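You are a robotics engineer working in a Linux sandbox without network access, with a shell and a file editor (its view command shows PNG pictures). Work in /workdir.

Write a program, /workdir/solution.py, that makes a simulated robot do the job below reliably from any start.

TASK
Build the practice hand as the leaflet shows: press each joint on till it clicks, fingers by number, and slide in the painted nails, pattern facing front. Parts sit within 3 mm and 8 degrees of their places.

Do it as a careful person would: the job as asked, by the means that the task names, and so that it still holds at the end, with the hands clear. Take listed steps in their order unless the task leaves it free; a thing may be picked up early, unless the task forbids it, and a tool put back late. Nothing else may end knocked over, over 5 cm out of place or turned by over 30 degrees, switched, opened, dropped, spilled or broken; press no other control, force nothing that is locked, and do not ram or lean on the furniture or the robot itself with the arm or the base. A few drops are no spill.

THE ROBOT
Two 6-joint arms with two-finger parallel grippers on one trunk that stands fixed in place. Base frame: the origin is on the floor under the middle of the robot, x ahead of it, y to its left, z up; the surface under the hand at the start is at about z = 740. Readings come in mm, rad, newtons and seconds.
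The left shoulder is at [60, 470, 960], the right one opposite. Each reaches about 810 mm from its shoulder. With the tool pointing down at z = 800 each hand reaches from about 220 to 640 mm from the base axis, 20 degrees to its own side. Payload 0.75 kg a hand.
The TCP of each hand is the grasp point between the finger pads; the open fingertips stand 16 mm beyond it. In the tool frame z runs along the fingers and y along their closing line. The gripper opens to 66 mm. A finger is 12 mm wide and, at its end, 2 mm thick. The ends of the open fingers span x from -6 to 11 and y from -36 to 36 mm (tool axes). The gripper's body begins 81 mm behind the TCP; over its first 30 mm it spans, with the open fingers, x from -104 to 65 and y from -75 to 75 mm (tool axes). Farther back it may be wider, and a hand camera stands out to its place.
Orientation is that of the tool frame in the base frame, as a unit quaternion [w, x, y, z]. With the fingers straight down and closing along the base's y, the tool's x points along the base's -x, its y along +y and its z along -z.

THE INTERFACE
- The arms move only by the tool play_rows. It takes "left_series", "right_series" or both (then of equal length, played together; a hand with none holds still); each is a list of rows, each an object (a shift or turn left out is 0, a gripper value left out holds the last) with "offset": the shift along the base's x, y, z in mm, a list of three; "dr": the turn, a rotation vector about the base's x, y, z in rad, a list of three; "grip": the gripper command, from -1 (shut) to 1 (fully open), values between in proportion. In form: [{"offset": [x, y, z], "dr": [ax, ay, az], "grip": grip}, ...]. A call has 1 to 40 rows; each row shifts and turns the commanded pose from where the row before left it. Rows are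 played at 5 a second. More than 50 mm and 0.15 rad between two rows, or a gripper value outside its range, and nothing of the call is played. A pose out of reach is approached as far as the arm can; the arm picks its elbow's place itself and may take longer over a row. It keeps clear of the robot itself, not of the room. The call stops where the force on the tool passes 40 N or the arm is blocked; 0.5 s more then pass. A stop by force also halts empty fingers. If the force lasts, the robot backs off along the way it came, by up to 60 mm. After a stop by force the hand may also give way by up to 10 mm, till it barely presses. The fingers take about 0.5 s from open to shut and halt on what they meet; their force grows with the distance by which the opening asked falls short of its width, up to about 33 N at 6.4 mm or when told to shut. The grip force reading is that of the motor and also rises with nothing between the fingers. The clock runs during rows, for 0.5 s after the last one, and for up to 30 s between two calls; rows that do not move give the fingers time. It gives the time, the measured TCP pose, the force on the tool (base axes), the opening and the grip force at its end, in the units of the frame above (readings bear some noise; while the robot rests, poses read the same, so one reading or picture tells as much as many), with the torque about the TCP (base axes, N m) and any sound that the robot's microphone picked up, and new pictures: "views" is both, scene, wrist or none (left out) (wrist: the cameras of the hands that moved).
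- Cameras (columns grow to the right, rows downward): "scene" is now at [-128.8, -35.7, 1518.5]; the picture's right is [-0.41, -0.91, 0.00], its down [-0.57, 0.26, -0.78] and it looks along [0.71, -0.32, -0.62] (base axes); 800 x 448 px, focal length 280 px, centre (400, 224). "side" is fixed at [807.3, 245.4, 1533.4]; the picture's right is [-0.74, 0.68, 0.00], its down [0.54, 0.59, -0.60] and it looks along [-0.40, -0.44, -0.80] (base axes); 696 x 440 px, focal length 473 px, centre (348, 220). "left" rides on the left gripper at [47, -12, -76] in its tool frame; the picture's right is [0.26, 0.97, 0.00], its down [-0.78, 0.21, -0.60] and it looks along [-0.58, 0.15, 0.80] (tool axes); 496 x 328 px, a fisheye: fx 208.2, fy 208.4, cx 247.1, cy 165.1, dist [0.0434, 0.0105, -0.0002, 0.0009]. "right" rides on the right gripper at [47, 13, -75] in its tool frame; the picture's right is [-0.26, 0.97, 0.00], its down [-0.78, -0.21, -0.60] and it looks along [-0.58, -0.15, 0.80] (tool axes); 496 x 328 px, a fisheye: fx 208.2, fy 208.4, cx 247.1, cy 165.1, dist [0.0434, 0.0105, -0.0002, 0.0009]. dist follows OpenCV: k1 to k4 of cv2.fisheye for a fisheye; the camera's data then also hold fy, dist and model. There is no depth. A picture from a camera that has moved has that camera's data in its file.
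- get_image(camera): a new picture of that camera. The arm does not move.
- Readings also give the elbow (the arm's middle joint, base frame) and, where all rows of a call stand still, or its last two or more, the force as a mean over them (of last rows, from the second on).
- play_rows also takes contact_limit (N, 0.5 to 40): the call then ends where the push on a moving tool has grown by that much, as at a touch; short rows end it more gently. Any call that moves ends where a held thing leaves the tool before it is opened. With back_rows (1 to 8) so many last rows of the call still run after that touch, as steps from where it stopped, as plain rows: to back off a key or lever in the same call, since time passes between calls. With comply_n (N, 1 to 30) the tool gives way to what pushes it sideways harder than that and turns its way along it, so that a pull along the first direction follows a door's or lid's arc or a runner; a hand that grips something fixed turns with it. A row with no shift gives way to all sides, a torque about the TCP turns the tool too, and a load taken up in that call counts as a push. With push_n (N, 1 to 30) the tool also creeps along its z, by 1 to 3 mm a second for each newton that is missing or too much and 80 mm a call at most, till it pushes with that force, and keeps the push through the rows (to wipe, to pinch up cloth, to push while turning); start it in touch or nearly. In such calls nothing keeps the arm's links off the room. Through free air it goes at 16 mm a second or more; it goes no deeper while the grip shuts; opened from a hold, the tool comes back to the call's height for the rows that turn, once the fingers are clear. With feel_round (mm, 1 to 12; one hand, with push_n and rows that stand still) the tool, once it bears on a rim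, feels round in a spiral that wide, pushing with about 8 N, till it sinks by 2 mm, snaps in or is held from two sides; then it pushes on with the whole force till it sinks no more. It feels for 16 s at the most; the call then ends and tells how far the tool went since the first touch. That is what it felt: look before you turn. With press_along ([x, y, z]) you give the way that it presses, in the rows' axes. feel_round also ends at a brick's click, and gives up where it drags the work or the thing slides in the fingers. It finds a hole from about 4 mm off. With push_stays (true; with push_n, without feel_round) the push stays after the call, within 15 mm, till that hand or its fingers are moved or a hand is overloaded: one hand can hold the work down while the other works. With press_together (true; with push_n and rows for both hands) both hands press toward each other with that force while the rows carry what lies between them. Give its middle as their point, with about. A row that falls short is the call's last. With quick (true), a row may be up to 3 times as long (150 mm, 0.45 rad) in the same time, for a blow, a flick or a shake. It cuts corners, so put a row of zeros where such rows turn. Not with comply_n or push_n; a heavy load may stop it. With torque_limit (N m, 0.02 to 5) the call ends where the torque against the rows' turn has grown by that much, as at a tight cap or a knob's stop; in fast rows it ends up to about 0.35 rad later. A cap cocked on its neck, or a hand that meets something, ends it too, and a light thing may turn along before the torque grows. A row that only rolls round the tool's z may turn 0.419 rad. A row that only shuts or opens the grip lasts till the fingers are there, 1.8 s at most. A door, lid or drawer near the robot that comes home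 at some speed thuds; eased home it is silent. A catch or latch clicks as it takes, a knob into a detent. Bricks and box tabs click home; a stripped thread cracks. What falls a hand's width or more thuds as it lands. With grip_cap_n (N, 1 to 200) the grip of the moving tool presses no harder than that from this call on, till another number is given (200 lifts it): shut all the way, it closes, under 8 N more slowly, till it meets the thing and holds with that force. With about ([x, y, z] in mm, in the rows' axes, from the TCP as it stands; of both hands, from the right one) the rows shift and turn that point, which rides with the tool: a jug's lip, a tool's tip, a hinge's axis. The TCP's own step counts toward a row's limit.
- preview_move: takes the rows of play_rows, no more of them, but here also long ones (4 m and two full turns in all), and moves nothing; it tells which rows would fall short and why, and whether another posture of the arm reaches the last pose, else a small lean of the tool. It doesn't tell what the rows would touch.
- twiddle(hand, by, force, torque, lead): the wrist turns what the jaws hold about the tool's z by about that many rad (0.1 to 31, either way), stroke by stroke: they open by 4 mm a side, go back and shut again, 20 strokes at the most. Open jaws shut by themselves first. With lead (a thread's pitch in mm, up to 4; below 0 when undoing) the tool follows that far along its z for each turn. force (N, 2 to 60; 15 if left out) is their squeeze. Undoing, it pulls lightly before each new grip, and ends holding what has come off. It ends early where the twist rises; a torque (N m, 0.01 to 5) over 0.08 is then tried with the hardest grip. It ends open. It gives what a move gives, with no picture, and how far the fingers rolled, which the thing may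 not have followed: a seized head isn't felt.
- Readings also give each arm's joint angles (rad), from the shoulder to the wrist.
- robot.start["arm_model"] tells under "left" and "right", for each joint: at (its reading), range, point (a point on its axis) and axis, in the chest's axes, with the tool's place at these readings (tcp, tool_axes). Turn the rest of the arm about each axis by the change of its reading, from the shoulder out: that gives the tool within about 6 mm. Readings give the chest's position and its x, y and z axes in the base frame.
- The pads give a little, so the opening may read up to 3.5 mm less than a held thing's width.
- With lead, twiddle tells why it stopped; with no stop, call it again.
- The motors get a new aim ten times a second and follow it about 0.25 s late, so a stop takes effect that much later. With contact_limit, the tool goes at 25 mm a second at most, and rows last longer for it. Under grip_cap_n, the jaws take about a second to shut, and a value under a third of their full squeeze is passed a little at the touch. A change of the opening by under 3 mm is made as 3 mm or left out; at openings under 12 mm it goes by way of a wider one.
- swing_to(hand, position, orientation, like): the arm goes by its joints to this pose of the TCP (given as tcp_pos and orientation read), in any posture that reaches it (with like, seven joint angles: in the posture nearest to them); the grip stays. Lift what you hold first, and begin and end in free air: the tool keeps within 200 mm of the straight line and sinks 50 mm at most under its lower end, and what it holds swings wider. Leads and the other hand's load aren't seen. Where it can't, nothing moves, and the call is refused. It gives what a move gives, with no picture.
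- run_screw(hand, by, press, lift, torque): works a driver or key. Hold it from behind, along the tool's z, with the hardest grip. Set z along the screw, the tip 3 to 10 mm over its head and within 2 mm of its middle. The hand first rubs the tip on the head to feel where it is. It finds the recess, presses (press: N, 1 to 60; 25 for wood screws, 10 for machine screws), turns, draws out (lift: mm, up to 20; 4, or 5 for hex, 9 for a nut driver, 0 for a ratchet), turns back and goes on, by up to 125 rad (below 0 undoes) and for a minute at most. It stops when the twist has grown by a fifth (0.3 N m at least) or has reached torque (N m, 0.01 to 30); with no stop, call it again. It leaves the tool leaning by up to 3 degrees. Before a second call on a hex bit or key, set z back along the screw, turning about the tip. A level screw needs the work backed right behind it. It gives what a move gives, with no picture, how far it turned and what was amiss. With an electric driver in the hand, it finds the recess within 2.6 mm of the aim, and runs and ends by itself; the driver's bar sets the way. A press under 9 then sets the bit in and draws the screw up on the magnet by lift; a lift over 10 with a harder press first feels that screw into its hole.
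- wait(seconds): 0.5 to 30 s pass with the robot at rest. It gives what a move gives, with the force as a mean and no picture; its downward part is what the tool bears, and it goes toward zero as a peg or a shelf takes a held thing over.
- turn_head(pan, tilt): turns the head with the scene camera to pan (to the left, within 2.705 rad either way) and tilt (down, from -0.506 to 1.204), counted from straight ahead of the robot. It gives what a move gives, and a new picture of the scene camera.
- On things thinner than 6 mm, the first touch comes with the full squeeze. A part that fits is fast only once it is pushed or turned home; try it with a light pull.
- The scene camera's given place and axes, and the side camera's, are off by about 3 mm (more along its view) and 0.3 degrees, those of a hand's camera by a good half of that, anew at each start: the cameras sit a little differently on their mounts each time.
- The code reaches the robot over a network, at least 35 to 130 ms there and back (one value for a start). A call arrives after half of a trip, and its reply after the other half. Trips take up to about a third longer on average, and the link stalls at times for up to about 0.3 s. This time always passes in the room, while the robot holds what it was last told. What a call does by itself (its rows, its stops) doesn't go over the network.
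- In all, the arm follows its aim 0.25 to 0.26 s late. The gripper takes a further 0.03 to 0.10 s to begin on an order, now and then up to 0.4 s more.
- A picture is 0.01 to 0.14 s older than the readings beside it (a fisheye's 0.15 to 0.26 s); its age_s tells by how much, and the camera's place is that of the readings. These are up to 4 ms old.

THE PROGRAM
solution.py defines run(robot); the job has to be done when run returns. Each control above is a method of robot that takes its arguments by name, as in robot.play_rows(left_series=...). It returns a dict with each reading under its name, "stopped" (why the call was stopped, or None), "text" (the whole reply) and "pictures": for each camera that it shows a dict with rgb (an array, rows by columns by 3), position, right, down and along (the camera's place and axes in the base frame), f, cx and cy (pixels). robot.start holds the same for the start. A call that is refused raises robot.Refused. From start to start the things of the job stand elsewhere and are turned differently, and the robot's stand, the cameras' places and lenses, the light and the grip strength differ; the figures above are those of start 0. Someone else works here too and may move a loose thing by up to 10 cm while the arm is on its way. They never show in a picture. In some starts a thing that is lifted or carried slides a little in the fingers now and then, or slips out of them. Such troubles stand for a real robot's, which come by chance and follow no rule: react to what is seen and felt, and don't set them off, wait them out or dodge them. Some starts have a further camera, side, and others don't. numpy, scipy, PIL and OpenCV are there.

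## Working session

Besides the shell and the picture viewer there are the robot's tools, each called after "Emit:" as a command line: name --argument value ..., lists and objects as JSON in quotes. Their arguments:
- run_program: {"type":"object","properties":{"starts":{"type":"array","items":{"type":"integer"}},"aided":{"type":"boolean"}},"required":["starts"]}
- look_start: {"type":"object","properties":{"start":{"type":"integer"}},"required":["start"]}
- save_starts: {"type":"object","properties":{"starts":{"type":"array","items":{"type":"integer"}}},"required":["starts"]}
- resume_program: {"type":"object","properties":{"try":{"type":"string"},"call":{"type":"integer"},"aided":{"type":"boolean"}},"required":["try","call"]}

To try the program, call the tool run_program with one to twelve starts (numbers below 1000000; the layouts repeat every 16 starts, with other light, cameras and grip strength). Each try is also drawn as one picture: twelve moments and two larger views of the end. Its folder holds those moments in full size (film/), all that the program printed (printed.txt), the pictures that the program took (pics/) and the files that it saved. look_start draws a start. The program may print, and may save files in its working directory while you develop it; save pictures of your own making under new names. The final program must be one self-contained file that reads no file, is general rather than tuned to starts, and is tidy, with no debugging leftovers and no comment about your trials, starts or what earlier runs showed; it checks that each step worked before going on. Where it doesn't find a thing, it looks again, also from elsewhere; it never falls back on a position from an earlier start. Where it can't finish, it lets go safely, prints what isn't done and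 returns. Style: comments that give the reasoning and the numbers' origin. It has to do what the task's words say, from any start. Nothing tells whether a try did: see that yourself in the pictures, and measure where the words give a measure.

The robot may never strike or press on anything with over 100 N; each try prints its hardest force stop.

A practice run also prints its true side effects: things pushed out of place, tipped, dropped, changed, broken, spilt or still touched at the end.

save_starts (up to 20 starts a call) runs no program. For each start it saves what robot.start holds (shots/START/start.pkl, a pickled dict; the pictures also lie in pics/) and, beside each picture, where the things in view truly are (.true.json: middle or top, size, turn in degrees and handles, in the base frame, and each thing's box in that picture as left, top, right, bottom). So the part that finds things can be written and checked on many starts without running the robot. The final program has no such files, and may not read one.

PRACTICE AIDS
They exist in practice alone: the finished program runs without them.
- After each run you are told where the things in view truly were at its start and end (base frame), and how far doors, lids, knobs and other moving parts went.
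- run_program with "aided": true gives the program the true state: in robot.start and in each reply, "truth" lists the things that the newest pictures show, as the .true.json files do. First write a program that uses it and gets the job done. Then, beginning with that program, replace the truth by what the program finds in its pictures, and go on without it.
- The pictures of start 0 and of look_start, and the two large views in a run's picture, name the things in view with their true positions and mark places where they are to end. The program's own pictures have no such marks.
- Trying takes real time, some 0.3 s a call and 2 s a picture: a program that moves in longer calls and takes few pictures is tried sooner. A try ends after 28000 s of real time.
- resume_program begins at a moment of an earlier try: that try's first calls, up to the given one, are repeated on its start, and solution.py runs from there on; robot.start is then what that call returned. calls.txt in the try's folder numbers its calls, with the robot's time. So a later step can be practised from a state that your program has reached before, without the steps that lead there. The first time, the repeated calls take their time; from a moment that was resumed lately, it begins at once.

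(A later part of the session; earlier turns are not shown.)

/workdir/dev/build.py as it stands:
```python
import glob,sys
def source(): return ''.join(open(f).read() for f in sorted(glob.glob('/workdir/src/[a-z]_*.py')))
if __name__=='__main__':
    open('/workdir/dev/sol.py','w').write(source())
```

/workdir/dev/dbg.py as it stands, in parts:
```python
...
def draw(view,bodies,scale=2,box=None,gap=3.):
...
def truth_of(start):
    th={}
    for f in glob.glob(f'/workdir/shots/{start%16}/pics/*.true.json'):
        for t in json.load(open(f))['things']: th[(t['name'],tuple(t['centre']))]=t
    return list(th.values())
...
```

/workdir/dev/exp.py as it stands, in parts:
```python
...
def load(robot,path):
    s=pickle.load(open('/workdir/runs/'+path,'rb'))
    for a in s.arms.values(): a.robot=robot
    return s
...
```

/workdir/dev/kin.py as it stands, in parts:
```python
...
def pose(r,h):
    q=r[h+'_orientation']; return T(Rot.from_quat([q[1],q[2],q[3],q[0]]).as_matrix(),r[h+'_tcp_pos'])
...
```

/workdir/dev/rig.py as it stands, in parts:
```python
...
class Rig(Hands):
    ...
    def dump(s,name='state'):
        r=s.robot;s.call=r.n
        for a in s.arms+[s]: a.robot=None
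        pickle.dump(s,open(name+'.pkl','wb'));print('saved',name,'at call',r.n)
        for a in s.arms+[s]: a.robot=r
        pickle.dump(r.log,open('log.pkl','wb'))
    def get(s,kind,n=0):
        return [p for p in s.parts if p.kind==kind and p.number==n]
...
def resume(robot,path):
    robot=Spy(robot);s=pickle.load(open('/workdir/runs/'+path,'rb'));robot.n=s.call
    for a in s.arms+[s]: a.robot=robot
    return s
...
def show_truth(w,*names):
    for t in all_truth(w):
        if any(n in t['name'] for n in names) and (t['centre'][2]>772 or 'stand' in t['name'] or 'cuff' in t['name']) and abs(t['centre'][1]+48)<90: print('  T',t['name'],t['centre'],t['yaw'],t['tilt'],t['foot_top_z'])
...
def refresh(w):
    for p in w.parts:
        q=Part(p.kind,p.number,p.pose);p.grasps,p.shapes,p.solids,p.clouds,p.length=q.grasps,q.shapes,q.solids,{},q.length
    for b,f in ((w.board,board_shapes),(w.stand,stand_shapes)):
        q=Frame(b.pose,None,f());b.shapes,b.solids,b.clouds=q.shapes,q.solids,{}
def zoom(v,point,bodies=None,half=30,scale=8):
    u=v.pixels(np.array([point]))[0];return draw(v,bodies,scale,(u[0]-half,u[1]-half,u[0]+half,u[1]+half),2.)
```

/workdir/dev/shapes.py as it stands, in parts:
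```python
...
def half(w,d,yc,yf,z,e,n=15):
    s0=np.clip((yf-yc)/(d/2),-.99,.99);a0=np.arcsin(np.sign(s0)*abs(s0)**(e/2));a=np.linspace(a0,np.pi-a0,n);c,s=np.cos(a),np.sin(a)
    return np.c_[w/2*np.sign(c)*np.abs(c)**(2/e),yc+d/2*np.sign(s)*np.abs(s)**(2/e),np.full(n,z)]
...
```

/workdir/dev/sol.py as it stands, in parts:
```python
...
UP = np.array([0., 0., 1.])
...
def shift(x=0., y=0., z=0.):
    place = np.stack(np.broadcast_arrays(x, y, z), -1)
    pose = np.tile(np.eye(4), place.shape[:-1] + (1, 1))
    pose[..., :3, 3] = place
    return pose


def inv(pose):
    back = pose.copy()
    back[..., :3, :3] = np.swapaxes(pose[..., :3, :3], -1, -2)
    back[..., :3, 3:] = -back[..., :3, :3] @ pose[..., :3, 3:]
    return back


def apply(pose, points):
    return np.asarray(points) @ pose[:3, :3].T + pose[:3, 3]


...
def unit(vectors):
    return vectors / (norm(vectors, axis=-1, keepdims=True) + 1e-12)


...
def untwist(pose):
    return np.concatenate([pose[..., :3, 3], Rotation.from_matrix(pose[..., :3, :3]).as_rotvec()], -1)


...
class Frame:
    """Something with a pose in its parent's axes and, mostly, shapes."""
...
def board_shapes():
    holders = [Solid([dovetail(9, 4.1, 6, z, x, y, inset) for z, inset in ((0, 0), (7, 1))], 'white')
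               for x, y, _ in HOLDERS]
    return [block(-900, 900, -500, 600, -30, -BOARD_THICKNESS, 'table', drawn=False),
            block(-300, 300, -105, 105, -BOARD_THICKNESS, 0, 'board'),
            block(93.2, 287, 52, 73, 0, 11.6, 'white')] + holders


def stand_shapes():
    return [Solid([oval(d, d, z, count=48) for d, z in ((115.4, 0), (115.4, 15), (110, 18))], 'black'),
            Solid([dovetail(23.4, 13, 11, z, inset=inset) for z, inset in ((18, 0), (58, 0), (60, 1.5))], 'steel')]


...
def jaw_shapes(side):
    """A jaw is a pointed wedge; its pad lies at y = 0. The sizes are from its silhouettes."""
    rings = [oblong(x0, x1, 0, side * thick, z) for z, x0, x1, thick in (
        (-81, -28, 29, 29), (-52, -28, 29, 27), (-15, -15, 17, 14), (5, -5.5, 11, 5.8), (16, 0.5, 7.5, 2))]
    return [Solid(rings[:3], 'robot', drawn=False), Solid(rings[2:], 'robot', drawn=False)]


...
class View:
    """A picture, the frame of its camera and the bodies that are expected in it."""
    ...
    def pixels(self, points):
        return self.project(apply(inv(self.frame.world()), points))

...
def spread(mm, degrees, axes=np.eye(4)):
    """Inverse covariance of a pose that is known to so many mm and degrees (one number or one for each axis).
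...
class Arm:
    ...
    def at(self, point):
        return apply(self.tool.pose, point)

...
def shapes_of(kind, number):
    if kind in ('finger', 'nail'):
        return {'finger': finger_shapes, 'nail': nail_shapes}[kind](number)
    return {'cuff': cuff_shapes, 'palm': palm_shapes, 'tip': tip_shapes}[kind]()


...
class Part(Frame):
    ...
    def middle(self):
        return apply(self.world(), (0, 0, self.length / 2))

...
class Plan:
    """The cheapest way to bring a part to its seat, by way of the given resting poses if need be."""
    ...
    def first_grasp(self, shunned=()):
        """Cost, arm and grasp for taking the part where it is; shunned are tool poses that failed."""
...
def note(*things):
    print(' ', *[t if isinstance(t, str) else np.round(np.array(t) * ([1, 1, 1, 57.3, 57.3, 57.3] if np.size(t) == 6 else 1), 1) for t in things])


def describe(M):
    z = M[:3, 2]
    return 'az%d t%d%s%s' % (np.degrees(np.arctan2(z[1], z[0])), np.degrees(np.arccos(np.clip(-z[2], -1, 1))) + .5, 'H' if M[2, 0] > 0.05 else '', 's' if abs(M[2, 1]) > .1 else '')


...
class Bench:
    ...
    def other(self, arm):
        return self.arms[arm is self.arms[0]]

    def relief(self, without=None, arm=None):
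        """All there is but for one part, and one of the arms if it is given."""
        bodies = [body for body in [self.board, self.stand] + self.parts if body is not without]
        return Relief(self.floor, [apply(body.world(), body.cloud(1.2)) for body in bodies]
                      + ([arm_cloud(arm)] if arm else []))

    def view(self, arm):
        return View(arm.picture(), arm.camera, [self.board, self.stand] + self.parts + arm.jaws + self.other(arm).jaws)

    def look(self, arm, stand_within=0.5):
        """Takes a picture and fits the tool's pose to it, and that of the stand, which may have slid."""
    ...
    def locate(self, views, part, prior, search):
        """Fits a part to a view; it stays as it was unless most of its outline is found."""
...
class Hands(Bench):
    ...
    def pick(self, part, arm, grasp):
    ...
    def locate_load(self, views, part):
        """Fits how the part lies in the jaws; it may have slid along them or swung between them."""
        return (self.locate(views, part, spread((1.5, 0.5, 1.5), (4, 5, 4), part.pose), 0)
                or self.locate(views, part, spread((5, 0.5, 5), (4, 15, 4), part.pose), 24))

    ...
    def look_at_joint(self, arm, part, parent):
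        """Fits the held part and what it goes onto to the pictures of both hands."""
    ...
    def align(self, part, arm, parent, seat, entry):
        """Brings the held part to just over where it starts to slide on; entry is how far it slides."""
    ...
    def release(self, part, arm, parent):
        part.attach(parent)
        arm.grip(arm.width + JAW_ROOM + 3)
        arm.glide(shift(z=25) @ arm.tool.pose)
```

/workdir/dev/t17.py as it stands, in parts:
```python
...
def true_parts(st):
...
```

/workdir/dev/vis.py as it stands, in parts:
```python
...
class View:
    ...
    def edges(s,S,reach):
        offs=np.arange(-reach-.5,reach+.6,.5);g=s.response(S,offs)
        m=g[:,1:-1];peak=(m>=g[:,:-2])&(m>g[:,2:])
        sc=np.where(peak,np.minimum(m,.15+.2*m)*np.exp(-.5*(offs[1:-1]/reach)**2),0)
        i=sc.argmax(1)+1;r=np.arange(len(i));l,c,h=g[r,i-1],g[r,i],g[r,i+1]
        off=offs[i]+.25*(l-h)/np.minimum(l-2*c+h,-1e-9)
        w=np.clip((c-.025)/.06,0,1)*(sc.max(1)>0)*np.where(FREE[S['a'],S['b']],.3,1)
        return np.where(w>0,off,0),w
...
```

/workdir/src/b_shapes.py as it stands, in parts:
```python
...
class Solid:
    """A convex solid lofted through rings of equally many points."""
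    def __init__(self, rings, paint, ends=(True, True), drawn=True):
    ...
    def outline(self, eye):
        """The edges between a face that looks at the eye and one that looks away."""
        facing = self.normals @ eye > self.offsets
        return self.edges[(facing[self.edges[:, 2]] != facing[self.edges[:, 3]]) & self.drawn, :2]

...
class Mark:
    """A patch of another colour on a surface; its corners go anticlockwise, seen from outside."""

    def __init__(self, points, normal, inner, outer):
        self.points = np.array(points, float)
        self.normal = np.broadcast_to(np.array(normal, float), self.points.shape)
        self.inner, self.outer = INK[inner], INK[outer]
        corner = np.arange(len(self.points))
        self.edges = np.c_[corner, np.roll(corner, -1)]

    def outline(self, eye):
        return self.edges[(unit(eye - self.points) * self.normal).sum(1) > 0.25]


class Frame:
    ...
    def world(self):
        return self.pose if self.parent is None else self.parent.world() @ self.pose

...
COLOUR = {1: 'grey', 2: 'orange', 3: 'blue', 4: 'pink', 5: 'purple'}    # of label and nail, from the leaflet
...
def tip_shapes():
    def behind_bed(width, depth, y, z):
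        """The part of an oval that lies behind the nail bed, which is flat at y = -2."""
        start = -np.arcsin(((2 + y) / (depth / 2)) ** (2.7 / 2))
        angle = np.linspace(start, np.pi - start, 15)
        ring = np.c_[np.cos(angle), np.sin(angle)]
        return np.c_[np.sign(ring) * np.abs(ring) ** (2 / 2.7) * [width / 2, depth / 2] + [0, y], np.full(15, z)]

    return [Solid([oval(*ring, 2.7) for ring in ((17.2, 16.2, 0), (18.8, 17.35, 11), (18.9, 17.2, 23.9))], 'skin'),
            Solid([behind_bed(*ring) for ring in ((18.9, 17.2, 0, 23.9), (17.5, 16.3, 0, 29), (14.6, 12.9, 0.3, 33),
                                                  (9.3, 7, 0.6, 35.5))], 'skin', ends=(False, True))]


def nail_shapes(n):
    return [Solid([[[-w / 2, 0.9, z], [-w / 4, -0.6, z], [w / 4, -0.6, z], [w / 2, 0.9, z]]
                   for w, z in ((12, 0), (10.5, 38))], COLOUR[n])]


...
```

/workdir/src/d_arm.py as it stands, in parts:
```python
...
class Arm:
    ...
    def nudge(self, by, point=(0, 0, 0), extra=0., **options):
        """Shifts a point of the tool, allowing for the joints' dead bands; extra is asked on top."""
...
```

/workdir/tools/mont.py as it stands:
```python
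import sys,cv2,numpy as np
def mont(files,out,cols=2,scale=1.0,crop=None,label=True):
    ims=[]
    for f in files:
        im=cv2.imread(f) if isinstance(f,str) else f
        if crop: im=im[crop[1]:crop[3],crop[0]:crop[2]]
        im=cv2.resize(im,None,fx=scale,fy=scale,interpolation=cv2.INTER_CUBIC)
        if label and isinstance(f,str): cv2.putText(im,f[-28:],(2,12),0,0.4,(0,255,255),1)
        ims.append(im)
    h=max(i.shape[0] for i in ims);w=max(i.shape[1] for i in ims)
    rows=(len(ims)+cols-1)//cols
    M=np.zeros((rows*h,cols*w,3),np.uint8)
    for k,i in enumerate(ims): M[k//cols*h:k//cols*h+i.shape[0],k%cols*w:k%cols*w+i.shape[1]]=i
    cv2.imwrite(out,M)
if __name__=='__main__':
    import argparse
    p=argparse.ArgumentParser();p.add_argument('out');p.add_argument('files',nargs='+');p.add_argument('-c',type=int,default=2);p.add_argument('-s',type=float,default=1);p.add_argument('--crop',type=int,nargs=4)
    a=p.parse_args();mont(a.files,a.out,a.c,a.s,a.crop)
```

View /workdir/v/a.png

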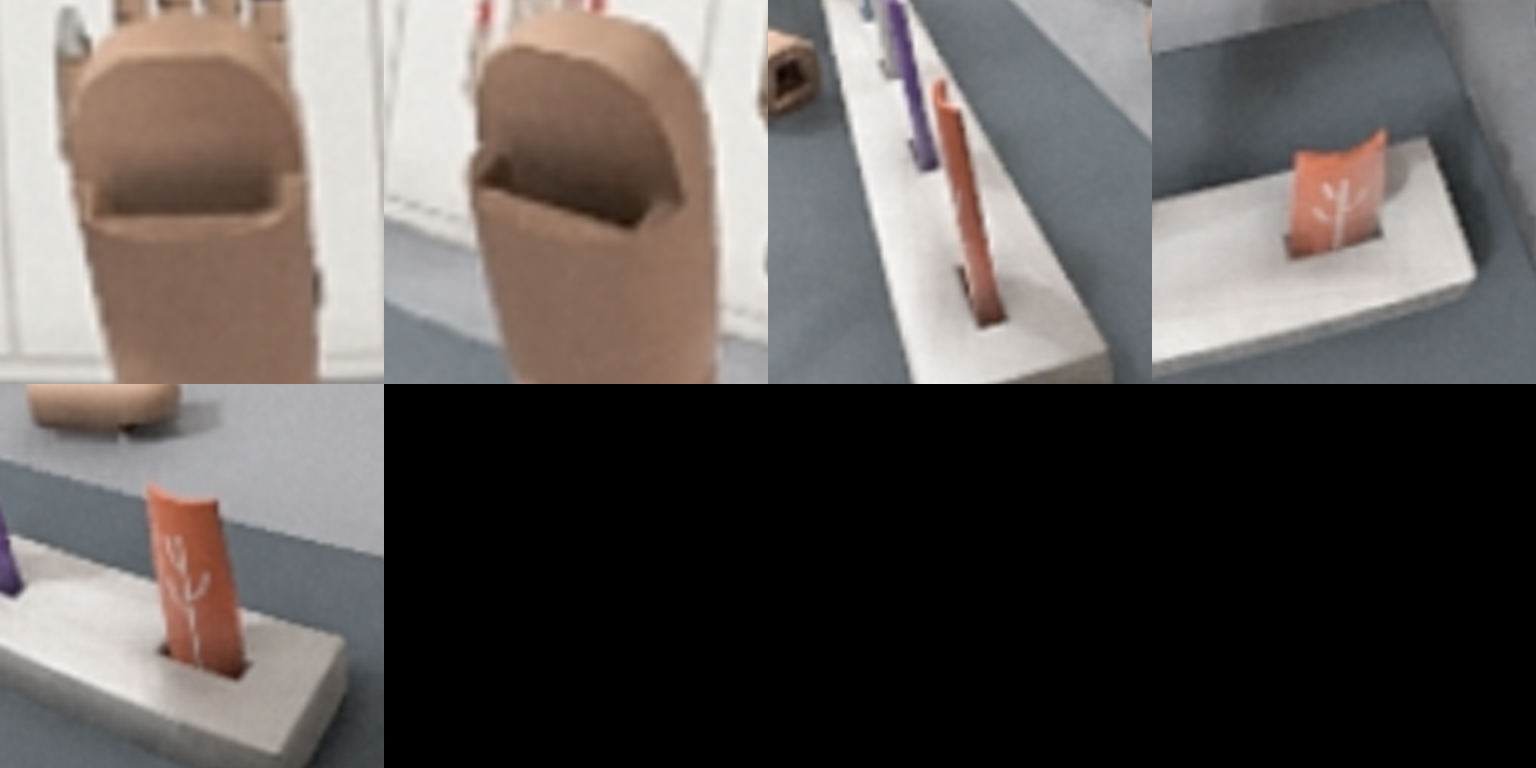

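View /workdir/start0/pics/000_scene.png

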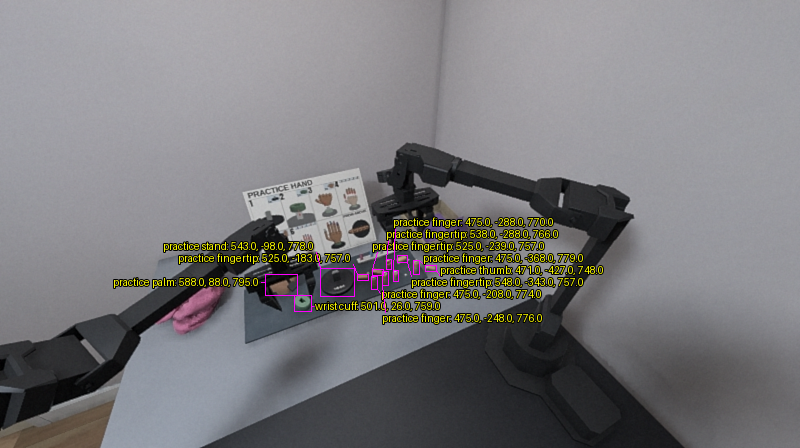

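View /workdir/runs/033_start4/film.png

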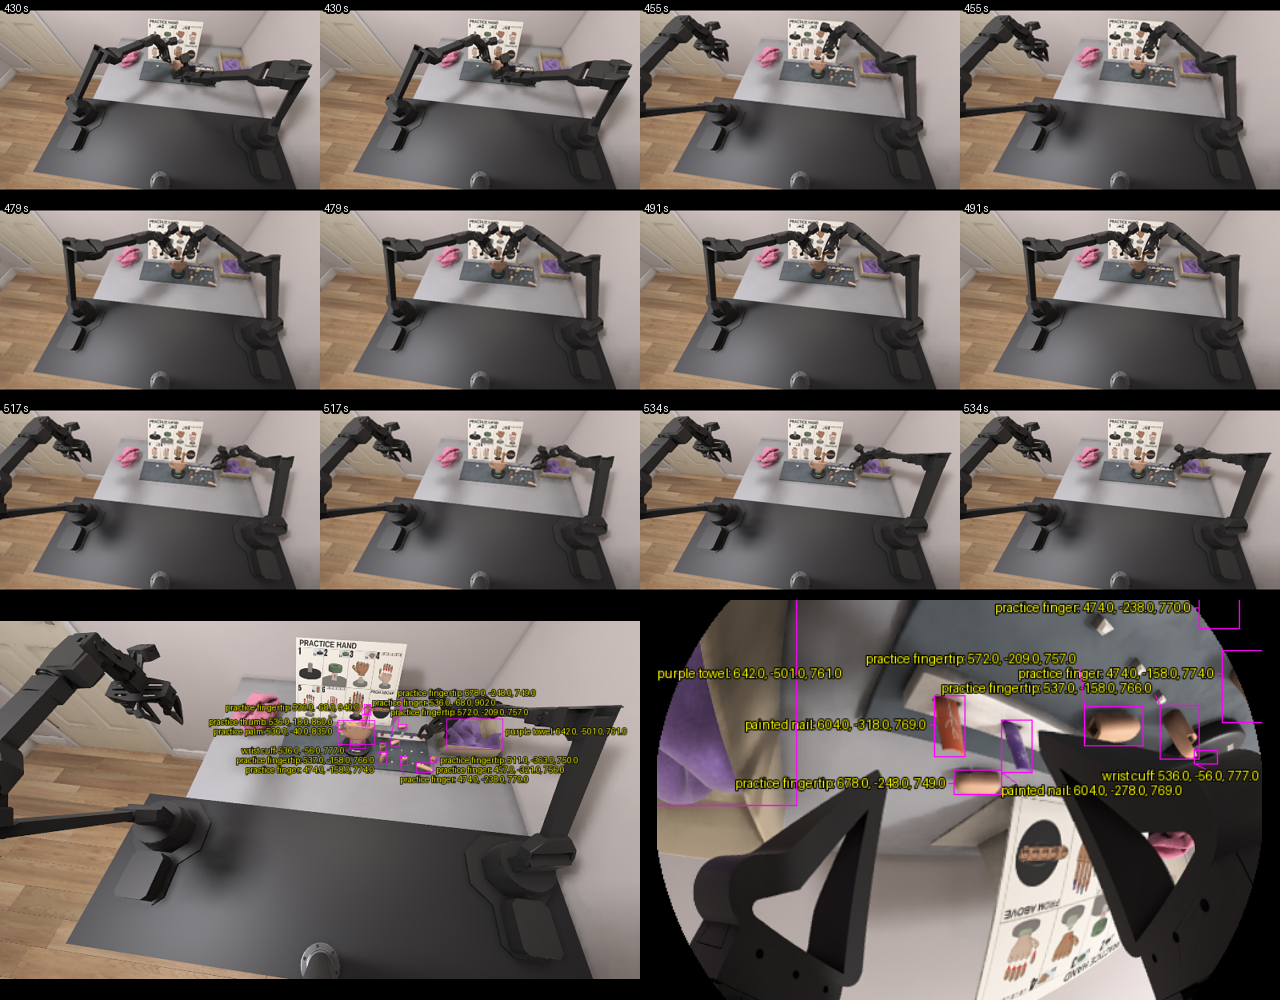

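```bash
cd /workdir; cat > dev/vw.py <<'EOF'
from dbg import *
def body_of(name):
    if name=='board': return board_shapes()
    if name=='stand': return stand_shapes()
    if name.startswith('jaw'): return jaw_shapes(int(name[3:]))
    k=name.split();return shapes_of(k[0],int(k[1]) if len(k)>1 else 0)
def load_views(path):
    V=[]
    for im,f,c,fe,cam,B in pickle.load(open(path,'rb')):
        bodies=[]
        for n,M,used in B:
            b=Frame(M,None,body_of(n));b.name=n;b.used=used;bodies.append(b)
        v=View({'rgb':im,'f':f[0],'fy':f[1],'cx':c[0],'cy':c[1],'dist':fe},Frame(cam),bodies);V.append(v)
    return V
def ortho(v,M,u,w,o,half=(14,22),s=20):
    """image of the plane through o spanned by u (right), w (up), in the axes of M"""
    a,b=np.meshgrid(np.arange(-half[0],half[0],1/s),np.arange(half[1],-half[1],-1/s))
    P=np.array(o)+a.reshape(-1,1)*u+b.reshape(-1,1)*w
    px=v.pixels(apply(M,P)).reshape(a.shape+(2,)).astype(np.float32)
    im=cv2.remap(v.image[:,:,::-1],px,None,cv2.INTER_CUBIC)
    im=(255*(np.clip(im,0,255)/255)**.8).astype(np.uint8).copy()
    for i in range(-half[0],half[0]+1,2):
        for j in range(-half[1],half[1]+1,2):
            cv2.circle(im,(int((i+half[0])*s),int((half[1]-j)*s)),2 if i==0 or j==0 else 1,(0,255,255) if i==0 or j==0 else (0,255,0),-1)
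    return im
EOF
cat > dev/t18.py <<'EOF'
from vw import *
for k in range(44,55):
    for v in load_views(f'/workdir/runs/033_start4/vw{k:03d}.pkl'):
        t=[b for b in v.bodies if b.name=='tip' and b.pose[2,3]>850]
        n=[b for b in v.bodies if b.name=='nail 2']
        print(k,apply(inv(t[0].pose),v.frame.pose[:3,3]) if t else None,apply(inv(n[0].pose),v.frame.pose[:3,3]))
EOF
python dev/build.py; python dev/t18.py
```

```text
44 None [  -5.49 -101.45  104.4 ]
45 [-139.22  -97.37   72.14] [-383.83 -174.1   264.44]
45 [ 73.06 -33.9   58.61] [-175.12  -99.3   253.57]
46 [-140.37  -95.52   72.12] [-383.77 -174.    264.57]
46 [ 71.96 -34.24  58.88] [-175.73  -99.15  253.19]
47 [-140.25  -94.23   81.39] [-383.32 -174.42  264.53]
47 [ 71.76 -34.78  58.3 ] [-176.25  -98.79  244.09]
48 [-140.76  -92.3    81.38] [-383.24 -174.26  264.67]
48 [ 71.23 -35.01  58.31] [-176.78  -98.7   244.19]
49 [-136.79  -98.72   91.48] [-382.32 -174.66  263.91]
50 [  7.9  -77.83  88.75] [-237.45 -147.11  260.16]
51 [ 38.99 -66.04  90.2 ] [-207.11 -133.65  261.48]
52 [340.59  45.45 -90.61] [ 85.96 -10.16  77.59]
53 [239.06  24.56 -47.68] [-12.75 -32.39 122.62]
54 [300.2   -9.12 -72.99] [ 46.45 -65.68  97.2 ]
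```

```bash
cd /workdir; cat > dev/t18.py <<'EOF'
from vw import *
I=[]
ex,ey,ez=np.eye(3)
for k,j in ((50,0),(51,0)):
    v=load_views(f'/workdir/runs/033_start4/vw{k:03d}.pkl')[j]
    t=[b for b in v.bodies if b.name=='tip' and b.pose[2,3]>850][0]
    I.append(ortho(v,t.pose,ex,ey,(0,0,23.9),(12,12),16))
    I.append(ortho(v,t.pose,ex,ez,(0,-2,26),(12,12),16))
    u=v.pixels(apply(t.pose,[(0,0,22)]))[0];I.append(draw(v,[t],6,(u[0]-32,u[1]-32,u[0]+32,u[1]+32),2.))
    I.append(ortho(v,t.pose,ex,ez,(0,-8.5,16),(12,12),16))
for k in (52,53,54):
    v=load_views(f'/workdir/runs/033_start4/vw{k:03d}.pkl')[0]
    n=[b for b in v.bodies if b.name=='nail 2'][0]
    u=v.pixels(apply(n.pose,[(0,0,22)]))[0];I.append(draw(v,[n],6,(u[0]-32,u[1]-32,u[0]+32,u[1]+32),2.))
B=[b for b in v.bodies if b.name=='board'][0]
I.append(ortho(v,B.pose,ex,ey,(270,62,11.6),(12,12),16))
mont(I,'/workdir/v/a.png',4)
EOF
python dev/t18.py
```

```text
(no output)
```

View /workdir/v/a.png

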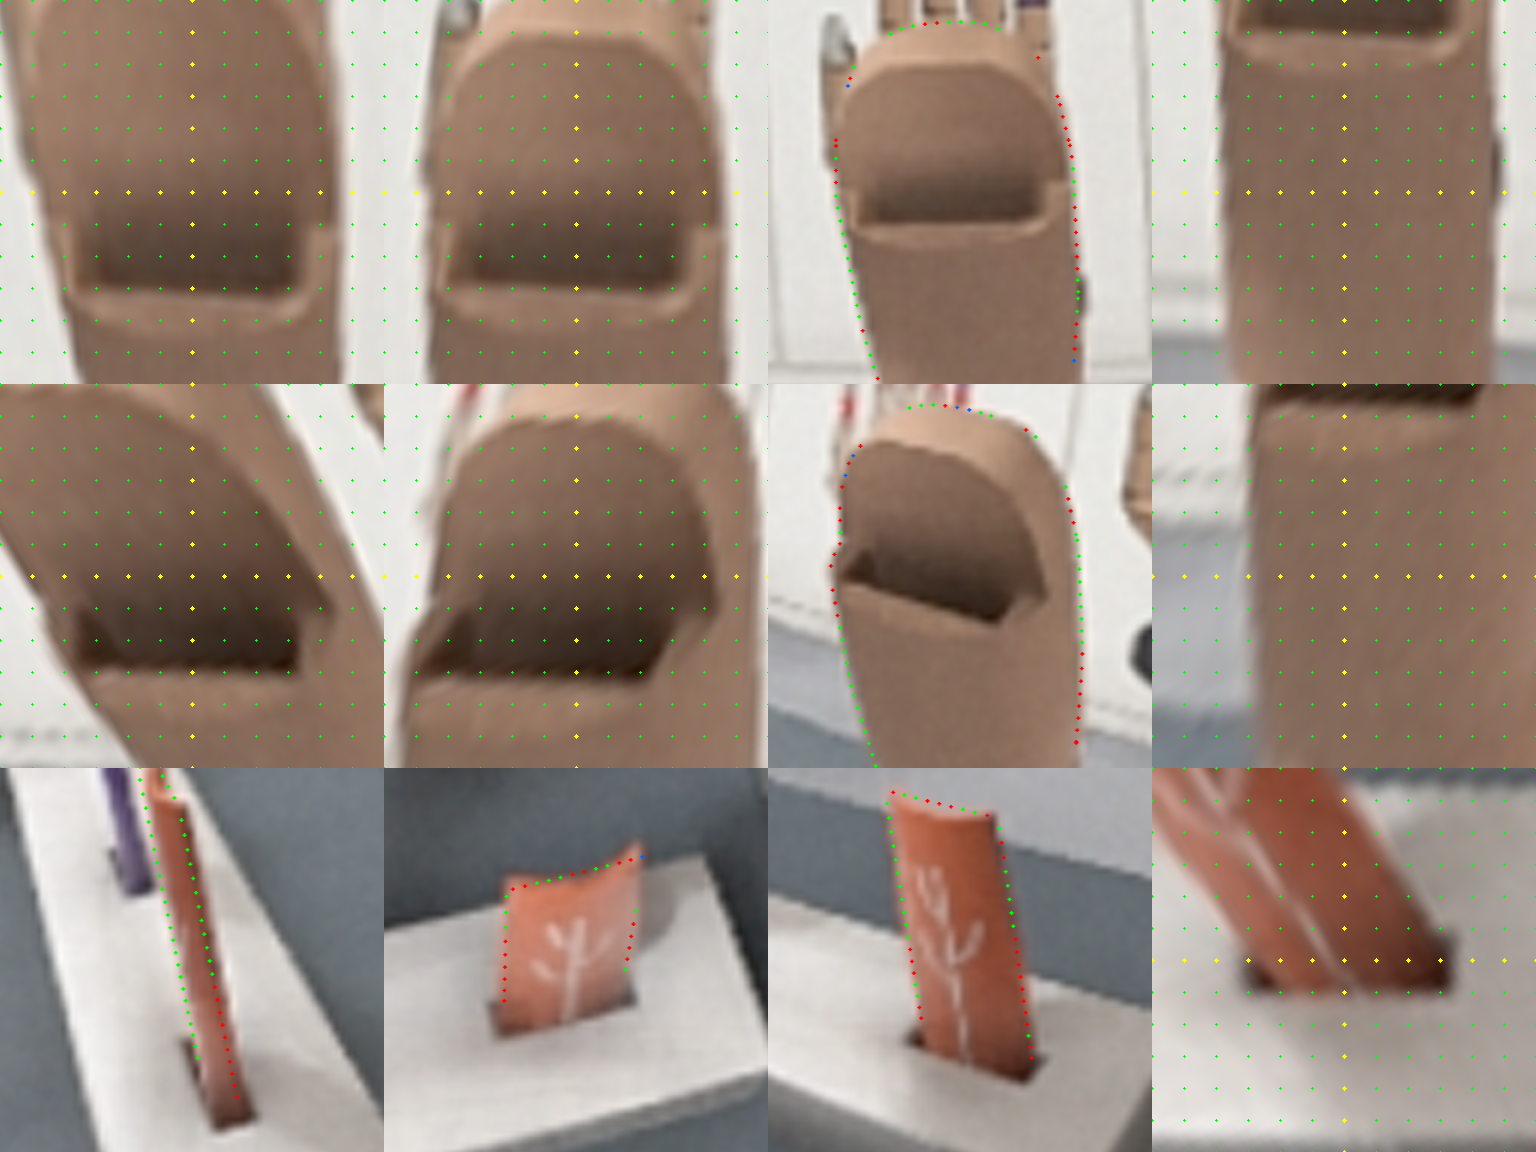

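```bash
cd /workdir; python - <<'EOF'
import re
p='src/b_shapes.py';s=open(p).read()
s=s.replace('''    def __init__(self, points, normal, inner, outer):
        self.points = np.array(points, float)''','''    def __init__(self, points, normal, inner, outer, closed=True):
        self.points = np.array(points, float)''')
s=s.replace("self.edges = np.c_[corner, np.roll(corner, -1)]\n\n    def outline(self, eye):\n        return self.edges[(unit(eye - self.points) * self.normal).sum(1) > 0.25]",
"self.edges = np.c_[corner, np.roll(corner, -1)][:None if closed else -1]\n\n    def outline(self, eye):\n        return self.edges[((unit(eye - self.points) * self.normal).sum(1) > 0.25)[self.edges[:, 0]]]")
s=s.replace("""(9.3, 7, 0.6, 35.5))], 'skin', ends=(False, True))]""","""(9.3, 7, 0.6, 35.5))], 'skin', ends=(False, True)),
            Mark([[-6.9, -3.5, 23.9], [-6.9, -6.2, 23.9], [6.9, -6.2, 23.9], [6.9, -3.5, 23.9]], UP, 'hole', 'skin', False)]""")
s=s.replace('''    return [Solid([[[-w / 2, 0.9, z], [-w / 4, -0.6, z], [w / 4, -0.6, z], [w / 2, 0.9, z]]
                   for w, z in ((12, 0), (10.5, 38))], COLOUR[n])]''','''    arc = [(-1, 1), (-1, 0.3), (-0.5, -0.7), (0, -1), (0.5, -0.7), (1, 0.3), (1, 1)]
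    return [Solid([[[x * w / 2, y, z] for x, y in arc] for w, z in ((12, 0), (12, 24), (10.2, 38))], COLOUR[n])]''')
open(p,'w').write(s)
EOF
python dev/build.py
cat > solution.py <<'EOF'
import sys; sys.path.insert(0,'/workdir/dev')
from rig import *
def run(robot):
    w=resume(robot,'033_start4/t4b.pkl');R,L=w.arms;refresh(w)
    tip=[p for p in w.get('tip') if p.fixed][0];n=w.get('nail',4)[0];seat=shift(0,-4.1,14)
    rel=w.relief(n);plan=Plan(w.arms,n,tip.world()@seat,np.array([n.world()]),rel)
    cost,arm,g=plan.first_grasp();note(arm.hand,cost,describe(n.world()@g['pose'][0]),g['width'])
    w.loud=True
    w.pick(n,arm,g);w.loud=False
    v=w.look(arm);w.locate_load([v],n);note('in hand',untwist(n.pose@g['pose'][0]))
    w.dump('n0')
    w.align(n,arm,tip,seat@shift(y=-1.5),10);w.dump('n1')
    show_truth(w,'nail','fingertip');note('model',n.middle(),tip.middle())
    V=[w.view(arm),w.view(w.other(arm))];P=apply(tip.world(),(0,-4,32))
    mont([zoom(v,apply(n.world(),(0,0,19)),[n],60,6)]+[zoom(v,P,[n,tip],45,8) for v in V],'/workdir/v/a.png',3,.7)
EOF
```

```text
(no output)
```

Emit:
resume_program --try "033_start4" --call 292 --aided true

```text
start 4: the program ran to its end; ended at 577 s after 31 calls; force stops 0; side effects: ph nail is still touched; picture: runs/034_start4/film.png
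truly, at the start (base frame, mm): wrist cuff middle [499.0, 63.0, 759.0], turned 16.0 degrees; painted nail middle [605.0, -238.0, 769.0], turned -90.0 degrees; painted nail middle [605.0, -318.0, 769.0], turned -90.0 degrees; painted nail middle [605.0, -198.0, 769.0], turned -90.0 degrees; painted nail middle [605.0, -158.0, 769.0], turned -90.0 degrees; painted nail middle [605.0, -278.0, 769.0], turned -90.0 degrees; practice palm middle [588.0, 138.0, 795.0], turned -90.0 degrees; practice thumb middle [377.0, -273.0, 748.0], turned -173.0 degrees; practice fingertip middle [538.0, -158.0, 766.0], turned -90.0 degrees; practice finger middle [475.0, -158.0, 774.0], turned -90.0 degrees; practice fingertip middle [573.0, -209.0, 757.0], turned -146.0 degrees; practice finger middle [457.0, -321.0, 756.0], turned -19.0 degrees; practice fingertip middle [538.0, -238.0, 766.0], turned -90.0 degrees; practice finger middle [475.0, -198.0, 776.0], turned -90.0 degrees; practice fingertip middle [678.0, -248.0, 749.0], turned 14.0 degrees; practice finger middle [475.0, -238.0, 770.0], turned -90.0 degrees
truly, at the end (base frame, mm): wrist cuff middle [536.0, -56.0, 777.0], turned -94.0 degrees; painted nail middle [604.0, -238.0, 769.0], turned -90.0 degrees; painted nail middle [604.0, -318.0, 769.0], turned -90.0 degrees; painted nail middle [604.0, -198.0, 769.0], turned -90.0 degrees; painted nail middle [531.0, -70.0, 972.0], turned -89.0 degrees; painted nail middle [604.0, -278.0, 769.0], turned -90.0 degrees; practice palm middle [536.0, -40.0, 835.0], turned -90.0 degrees; practice thumb middle [536.0, 18.0, 860.0], turned -86.0 degrees; practice fingertip middle [537.0, -158.0, 766.0], turned -90.0 degrees; practice finger middle [474.0, -158.0, 774.0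], turned -90.0 degrees; practice fingertip middle [572.0, -209.0, 757.0], turned -146.0 degrees; practice finger middle [457.0, -321.0, 756.0], turned -19.0 degrees; practice fingertip middle [536.0, -68.0, 940.0], turned -89.0 degrees; practice finger middle [536.0, -68.0, 902.0], turned -86.0 degrees; practice fingertip middle [678.0, -248.0, 749.0], turned 14.0 degrees; practice finger middle [474.0, -238.0, 770.0], turned -90.0 degrees
  right 0.7 az90 t45 [2.]
  look 55 right fix 96/108(0.1) fix 59/70(-0.3) palm 6/8(0.0) finger1 7/8(-0.0) [ 1.3 -0.6  0.4 -0.   0.4  0.1]
     locate nail4 29/30(0.1) [ 0.4  0.4 -0.   0.5  0.4  3.5]
  gripped 0.8 [-0.2  1.   1.7  0.3 -0.4  0.5] [-8.3 -3.   1.6]
  in hand [ 1.5 -0.3  0.3 -2.5  0.4 -1.8]
saved n0 at call 301
  watch az-29 t60 160
     locate nail4 38/68(-0.0) [ 1.5 -0.1  1.5  0.5  0.   1.1]
  miss [-2.5  1.3 -5.4  1.   1.2  0. ]
     locate nail4 46/66(0.0) [ 1.  -0.1  1.  -0.3 -2.  -0.1]
  miss [ 0.3  0.8  0.6  3.4 -0.6  0.4]
     locate nail4 44/66(0.1) [ 0.4 -0.  -0.3  0.3  0.5  0.5]
  miss [ 0.1 -0.5 -1.5 -0.3  0.4 -0.8]
     locate nail4 38/63(0.0) [ 1.1 -0.1  1.4 -0.3 -1.7 -0. ]
  check [ 0.4 -1.9 16.7 -1.8 -0.7  0.9]
saved n1 at call 319
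   [320] TEXT ['taken']
   [321] TEXT ['taken']
  T painted nail [531.0, -70.0, 972.0] -89.0 1 [952.0, 991.0]
  T practice fingertip [536.0, -68.0, 940.0] -89.0 0 [922.0, 958.0]
  model [528.8 -69.3 971.5] [534.2 -67.6 939.5]
```

View /workdir/v/a.png

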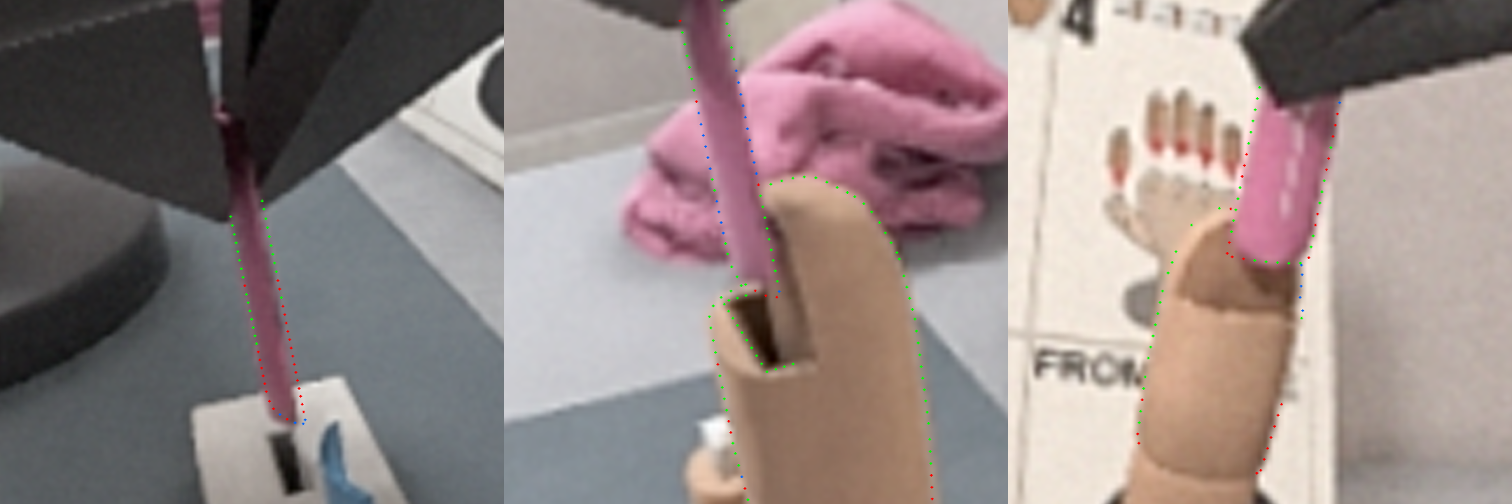

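```bash
cd /workdir; sed -i 's/for w, z in ((12, 0), (12, 24), (10.2, 38))\]/for w, z in ((6, 0), (9.8, 1.5), (11.6, 5), (12, 24), (10.2, 38))]/' src/b_shapes.py; python dev/build.py
cat > solution.py <<'EOF'
import sys; sys.path.insert(0,'/workdir/dev')
from rig import *
def run(robot):
    w=resume(robot,'034_start4/n1.pkl');R,L=w.arms;refresh(w);arm=R
    tip=[p for p in w.get('tip') if p.fixed][0];n=w.get('nail',4)[0];seat=shift(0,-4.1,14)
    w.look_at_joint(arm,n,tip);foot=n.pose[:3,3]
    def height(): return apply(inv(tip.world()@seat),arm.at(foot))
    note('at',height())
    for goal in (14.5,13,11.5,9,5,1,-2,-5,-8):
        arm.nudge(apply(tip.world()@seat,(0,0,goal))-arm.at(foot),foot);note('to',goal,height(),arm.force)
        if goal in (11.5,1): 
            w.look_at_joint(arm,n,tip);foot=n.pose[:3,3];note('seen',height())
    show_truth(w,'nail','fingertip')
    V=[w.view(arm),w.view(w.other(arm))];P=apply(tip.world(),(0,-4,32))
    I=[zoom(v,P,[n,tip],45,8) for v in V]
    w.release(n,arm,tip);show_truth(w,'nail','fingertip');n.pose=seat
    V=[w.view(arm),w.look(w.other(arm))];w.locate(V,n,spread(3,4),0);note(untwist(n.pose))
    mont(I+[zoom(v,P,[n,tip],45,8) for v in V],'/workdir/v/a.png',4,.5);w.dump('n2')
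EOF
```

```text
(no output)
```

Emit:
resume_program --try "034_start4" --call 319 --aided true

```text
start 4: the program ran to its end; ended at 601 s after 25 calls; force stops 0; side effects: none; picture: runs/035_start4/film.png
truly, at the start (base frame, mm): wrist cuff middle [499.0, 63.0, 759.0], turned 16.0 degrees; painted nail middle [605.0, -238.0, 769.0], turned -90.0 degrees; painted nail middle [605.0, -318.0, 769.0], turned -90.0 degrees; painted nail middle [605.0, -198.0, 769.0], turned -90.0 degrees; painted nail middle [605.0, -158.0, 769.0], turned -90.0 degrees; painted nail middle [605.0, -278.0, 769.0], turned -90.0 degrees; practice palm middle [588.0, 138.0, 795.0], turned -90.0 degrees; practice thumb middle [377.0, -273.0, 748.0], turned -173.0 degrees; practice fingertip middle [538.0, -158.0, 766.0], turned -90.0 degrees; practice finger middle [475.0, -158.0, 774.0], turned -90.0 degrees; practice fingertip middle [573.0, -209.0, 757.0], turned -146.0 degrees; practice finger middle [457.0, -321.0, 756.0], turned -19.0 degrees; practice fingertip middle [538.0, -238.0, 766.0], turned -90.0 degrees; practice finger middle [475.0, -198.0, 776.0], turned -90.0 degrees; practice fingertip middle [678.0, -248.0, 749.0], turned 14.0 degrees; practice finger middle [475.0, -238.0, 770.0], turned -90.0 degrees
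truly, at the end (base frame, mm): wrist cuff middle [536.0, -56.0, 777.0], turned -93.0 degrees; painted nail middle [604.0, -238.0, 769.0], turned -90.0 degrees; painted nail middle [604.0, -318.0, 769.0], turned -90.0 degrees; painted nail middle [604.0, -198.0, 769.0], turned -90.0 degrees; painted nail middle [532.0, -69.0, 955.0], turned -87.0 degrees; painted nail middle [604.0, -278.0, 769.0], turned -90.0 degrees; practice palm middle [536.0, -40.0, 835.0], turned -89.0 degrees; practice thumb middle [536.0, 17.0, 860.0], turned -88.0 degrees; practice fingertip middle [537.0, -158.0, 766.0], turned -90.0 degrees; practice finger middle [474.0, -158.0, 774.0], turned -90.0 degrees; practice fingertip middle [572.0, -209.0, 757.0], turned -146.0 degrees; practice finger middle [457.0, -321.0, 756.0], turned -19.0 degrees; practice fingertip middle [537.0, -68.0, 940.0], turned -89.0 degrees; practice finger middle [536.0, -68.0, 902.0], turned -86.0 degrees; practice fingertip middle [678.0, -248.0, 749.0], turned 14.0 degrees; practice finger middle [474.0, -238.0, 770.0], turned -90.0 degrees
     locate nail4 35/57(0.1) [ 0.   0.2 -0.2  0.4  0.7 -0.4]
  at [ 1.4 -0.7 16.6]
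  to 14.5 [ 0.2  0.  15.3] [6.5 1.6 0.2]
  to 13 [-0.2  0.  12.7] [3.7 1.7 1.9]
  to 11.5 [-0.1 -0.6 11. ] [-0.1  1.5  2.4]
  seen [ 0.7 -0.8 11.4]
  to 9 [-0.3 -0.3  9.4] [-6.2 -4.  -0.7]
  to 5 [-0.1  0.   6.7] [1.2 0.4 2.6]
  to 1 [-0.2  0.2  2.1] [-0.1  2.1  3.1]
  seen [-0.2  0.2  1.7]
  to -2 [-0.8  0.4  0.9] [0.2 0.  3.7]
  to -5 [-2.   1.  -0.3] [3.  1.5 8.3]
  to -8 [-2.1  1.1 -0.7] [ 4.7  3.4 11.1]
   [335] TEXT ['taken']
   [336] TEXT ['taken']
  T painted nail [532.0, -67.0, 955.0] -89.0 3 [936.0, 974.0]
  T practice fingertip [536.0, -68.0, 939.0] -90.0 0 [921.0, 958.0]
   [341] TEXT ['taken']
   [342] TEXT ['taken']
  T painted nail [532.0, -69.0, 955.0] -87.0 5 [935.0, 974.0]
  T practice fingertip [537.0, -68.0, 940.0] -89.0 1 [921.0, 958.0]
  [-0.2 -3.4 13.8  4.2  0.7  3.5]
saved n2 at call 344
```

View /workdir/v/a.png

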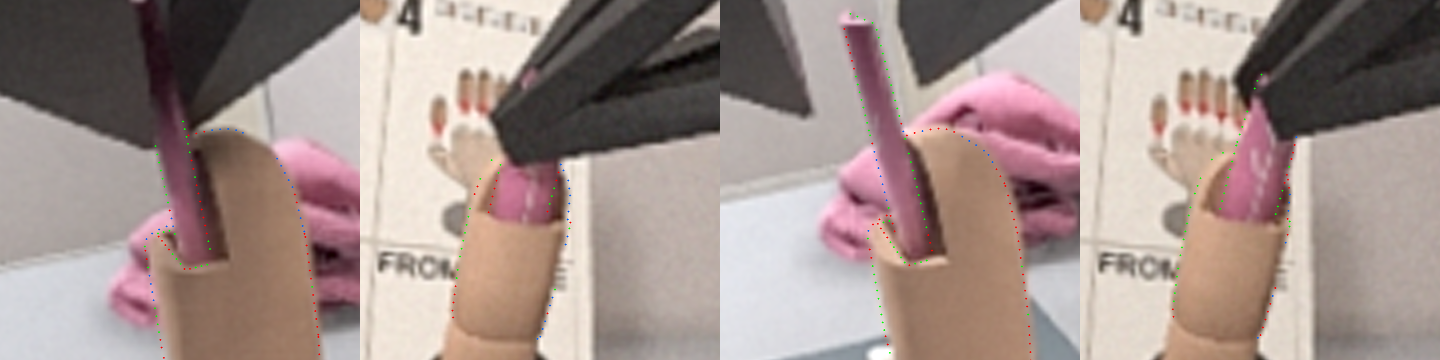

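```bash
cd /workdir; cat > dev/t19.py <<'EOF'
from t17 import *
for st in range(16):
    P=true_parts(st);oy=-98 if st==0 else -48
    print(st,len(P),' '.join('%s(%d,%d,z%d a%d%s)'%(p.name.replace('finger ','f').replace('tip','t'),*(p.middle()-[0,oy+48,0]),np.degrees(np.arctan2(p.pose[1,2],p.pose[0,2])),' s%d'%np.degrees(np.arcsin(p.pose[2,2])) if abs(p.pose[2,2])>.03 else '') for p in P if abs(p.pose[2,2])<.8),'cuff',[p.middle()[:2].round().tolist() for p in P if p.kind=='cuff'],'palm',[p.pose[:2,3].round().tolist() for p in P if p.kind=='palm'])
for st in (0,1,4,9):
  for t in truth_of(st):
    if not any(k in t['name'] for k in ('finger','nail','thumb','cuff','palm')): print(st,t['name'],t['centre'],t['size'],t['yaw'],t['tilt'])
EOF
python dev/t19.py
```

```text
0 15 f1(471,-377,z748 a45) t(524,-133,z757 a70) t(525,-188,z757 a-131) t(548,-293,z757 a94) t(662,-291,z750 a18 s-26) cuff [[501.0, 26.0]] palm [[588.0, 72.0]]
1 16 f1(401,-277,z748 a-45) t(563,-162,z757 a-142) t(565,-203,z757 a74) t(518,-160,z757 a129) t(487,-407,z749 a-37) cuff [[487.0, 82.0]] palm [[588.0, 122.0]]
2 13 f1(412,-299,z748 a-30) t(557,-146,z757 a-123) t(589,36,z757 a67) t(550,-209,z757 a176) t(695,-210,z749 a-8) t(494,-277,z757 a-173) cuff [[476.0, 90.0]] palm [[588.0, 122.0]]
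3 16 f1(470,-382,z748 a-131) t(497,68,z757 a46) t(520,-152,z757 a28) t(572,-159,z757 a-55) t(681,-308,z749 a135) cuff [[488.0, 122.0]] palm [[588.0, 122.0]]
4 16 f1(377,-273,z748 a97) t(573,-209,z757 a124) f3(457,-321,z756 a-109) t(677,-247,z749 a-76) cuff [[499.0, 63.0]] palm [[588.0, 122.0]]
5 16 f1(409,-309,z748 a-8) t(633,-222,z757 a-100) t(572,-201,z757 a-139) t(513,-377,z749 a-129) cuff [[477.0, 77.0]] palm [[588.0, 122.0]]
6 16 f1(398,-291,z748 a-103) t(629,-180,z757 a-105) t(458,-47,z757 a6) t(518,-130,z757 a90) t(636,-271,z757 a129) cuff [[476.0, 83.0]] palm [[588.0, 122.0]]
7 16 f1(424,-317,z751 a138 s-16) t(637,-193,z757 a74) t(517,-236,z757 a-48) t(458,-105,z757 a126) t(575,-326,z757 a-130) t(712,-325,z749 a-160) cuff [[462.0, 126.0]] palm [[588.0, 122.0]]
8 16 f1(458,-363,z748 a40) t(580,-201,z757 a-89) t(559,-161,z757 a-49) t(517,49,z757 a72) t(688,-198,z749 a91) cuff [[485.0, 155.0]] palm [[588.0, 122.0]]
9 16 f1(407,-312,z748 a-85) t(582,41,z757 a-47) t(559,-176,z757 a100) t(503,-387,z749 a-16) cuff [[488.0, 122.0]] palm [[588.0, 122.0]]
10 16 f1(447,-274,z756 a-169) t(523,87,z757 a-54) f2(490,-144,z756 a-100) t(574,-212,z757 a100) t(521,-239,z757 a91) t(703,-342,z749 a72) cuff [[482.0, 153.0]] palm [[588.0, 122.0]]
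11 16 f1(429,-290,z749 a88) t(558,-173,z757 a131) f2(473,-143,z756 a154) t(561,-256,z757 a-57) t(565,48,z757 a-102) t(599,-378,z749 a1) t(711,-267,z749 a28) cuff [[479.0, 76.0]] palm [[588.0, 122.0]]
12 16 f1(475,-293,z756 a-5) t(636,-182,z757 a159) f3(461,-338,z756 a-1) t(550,-231,z757 a142) t(615,-347,z757 a6) cuff [[512.0, 74.0]] palm [[588.0, 122.0]]
13 16 f1(375,-262,z748 a163) t(582,43,z757 a89) t(578,-192,z757 a-96) t(736,-287,z749 a-31) t(575,-326,z757 a175) cuff [[485.0, 53.0]] palm [[588.0, 122.0]]
14 16 f1(394,-260,z748 a11) t(541,-135,z757 a121) f2(486,-137,z756 a109) t(579,-130,z757 a20) t(576,-200,z757 a-69) f4(481,-183,z756 a158) t(667,-162,z749 a96) cuff [[507.0, 111.0]] palm [[588.0, 122.0]]
15 16 f1(420,-285,z748 a-65) t(511,-199,z757 a-72) f2(461,-145,z756 a-180) t(546,-218,z757 a147) t(462,-102,z757 a-168) t(726,-334,z749 a-45) cuff [[487.0, 151.0]] palm [[588.0, 122.0]]
0 practice stand [543.0, -98.0, 778.0] [116.0, 116.0, 60.0] -90.0 0
```

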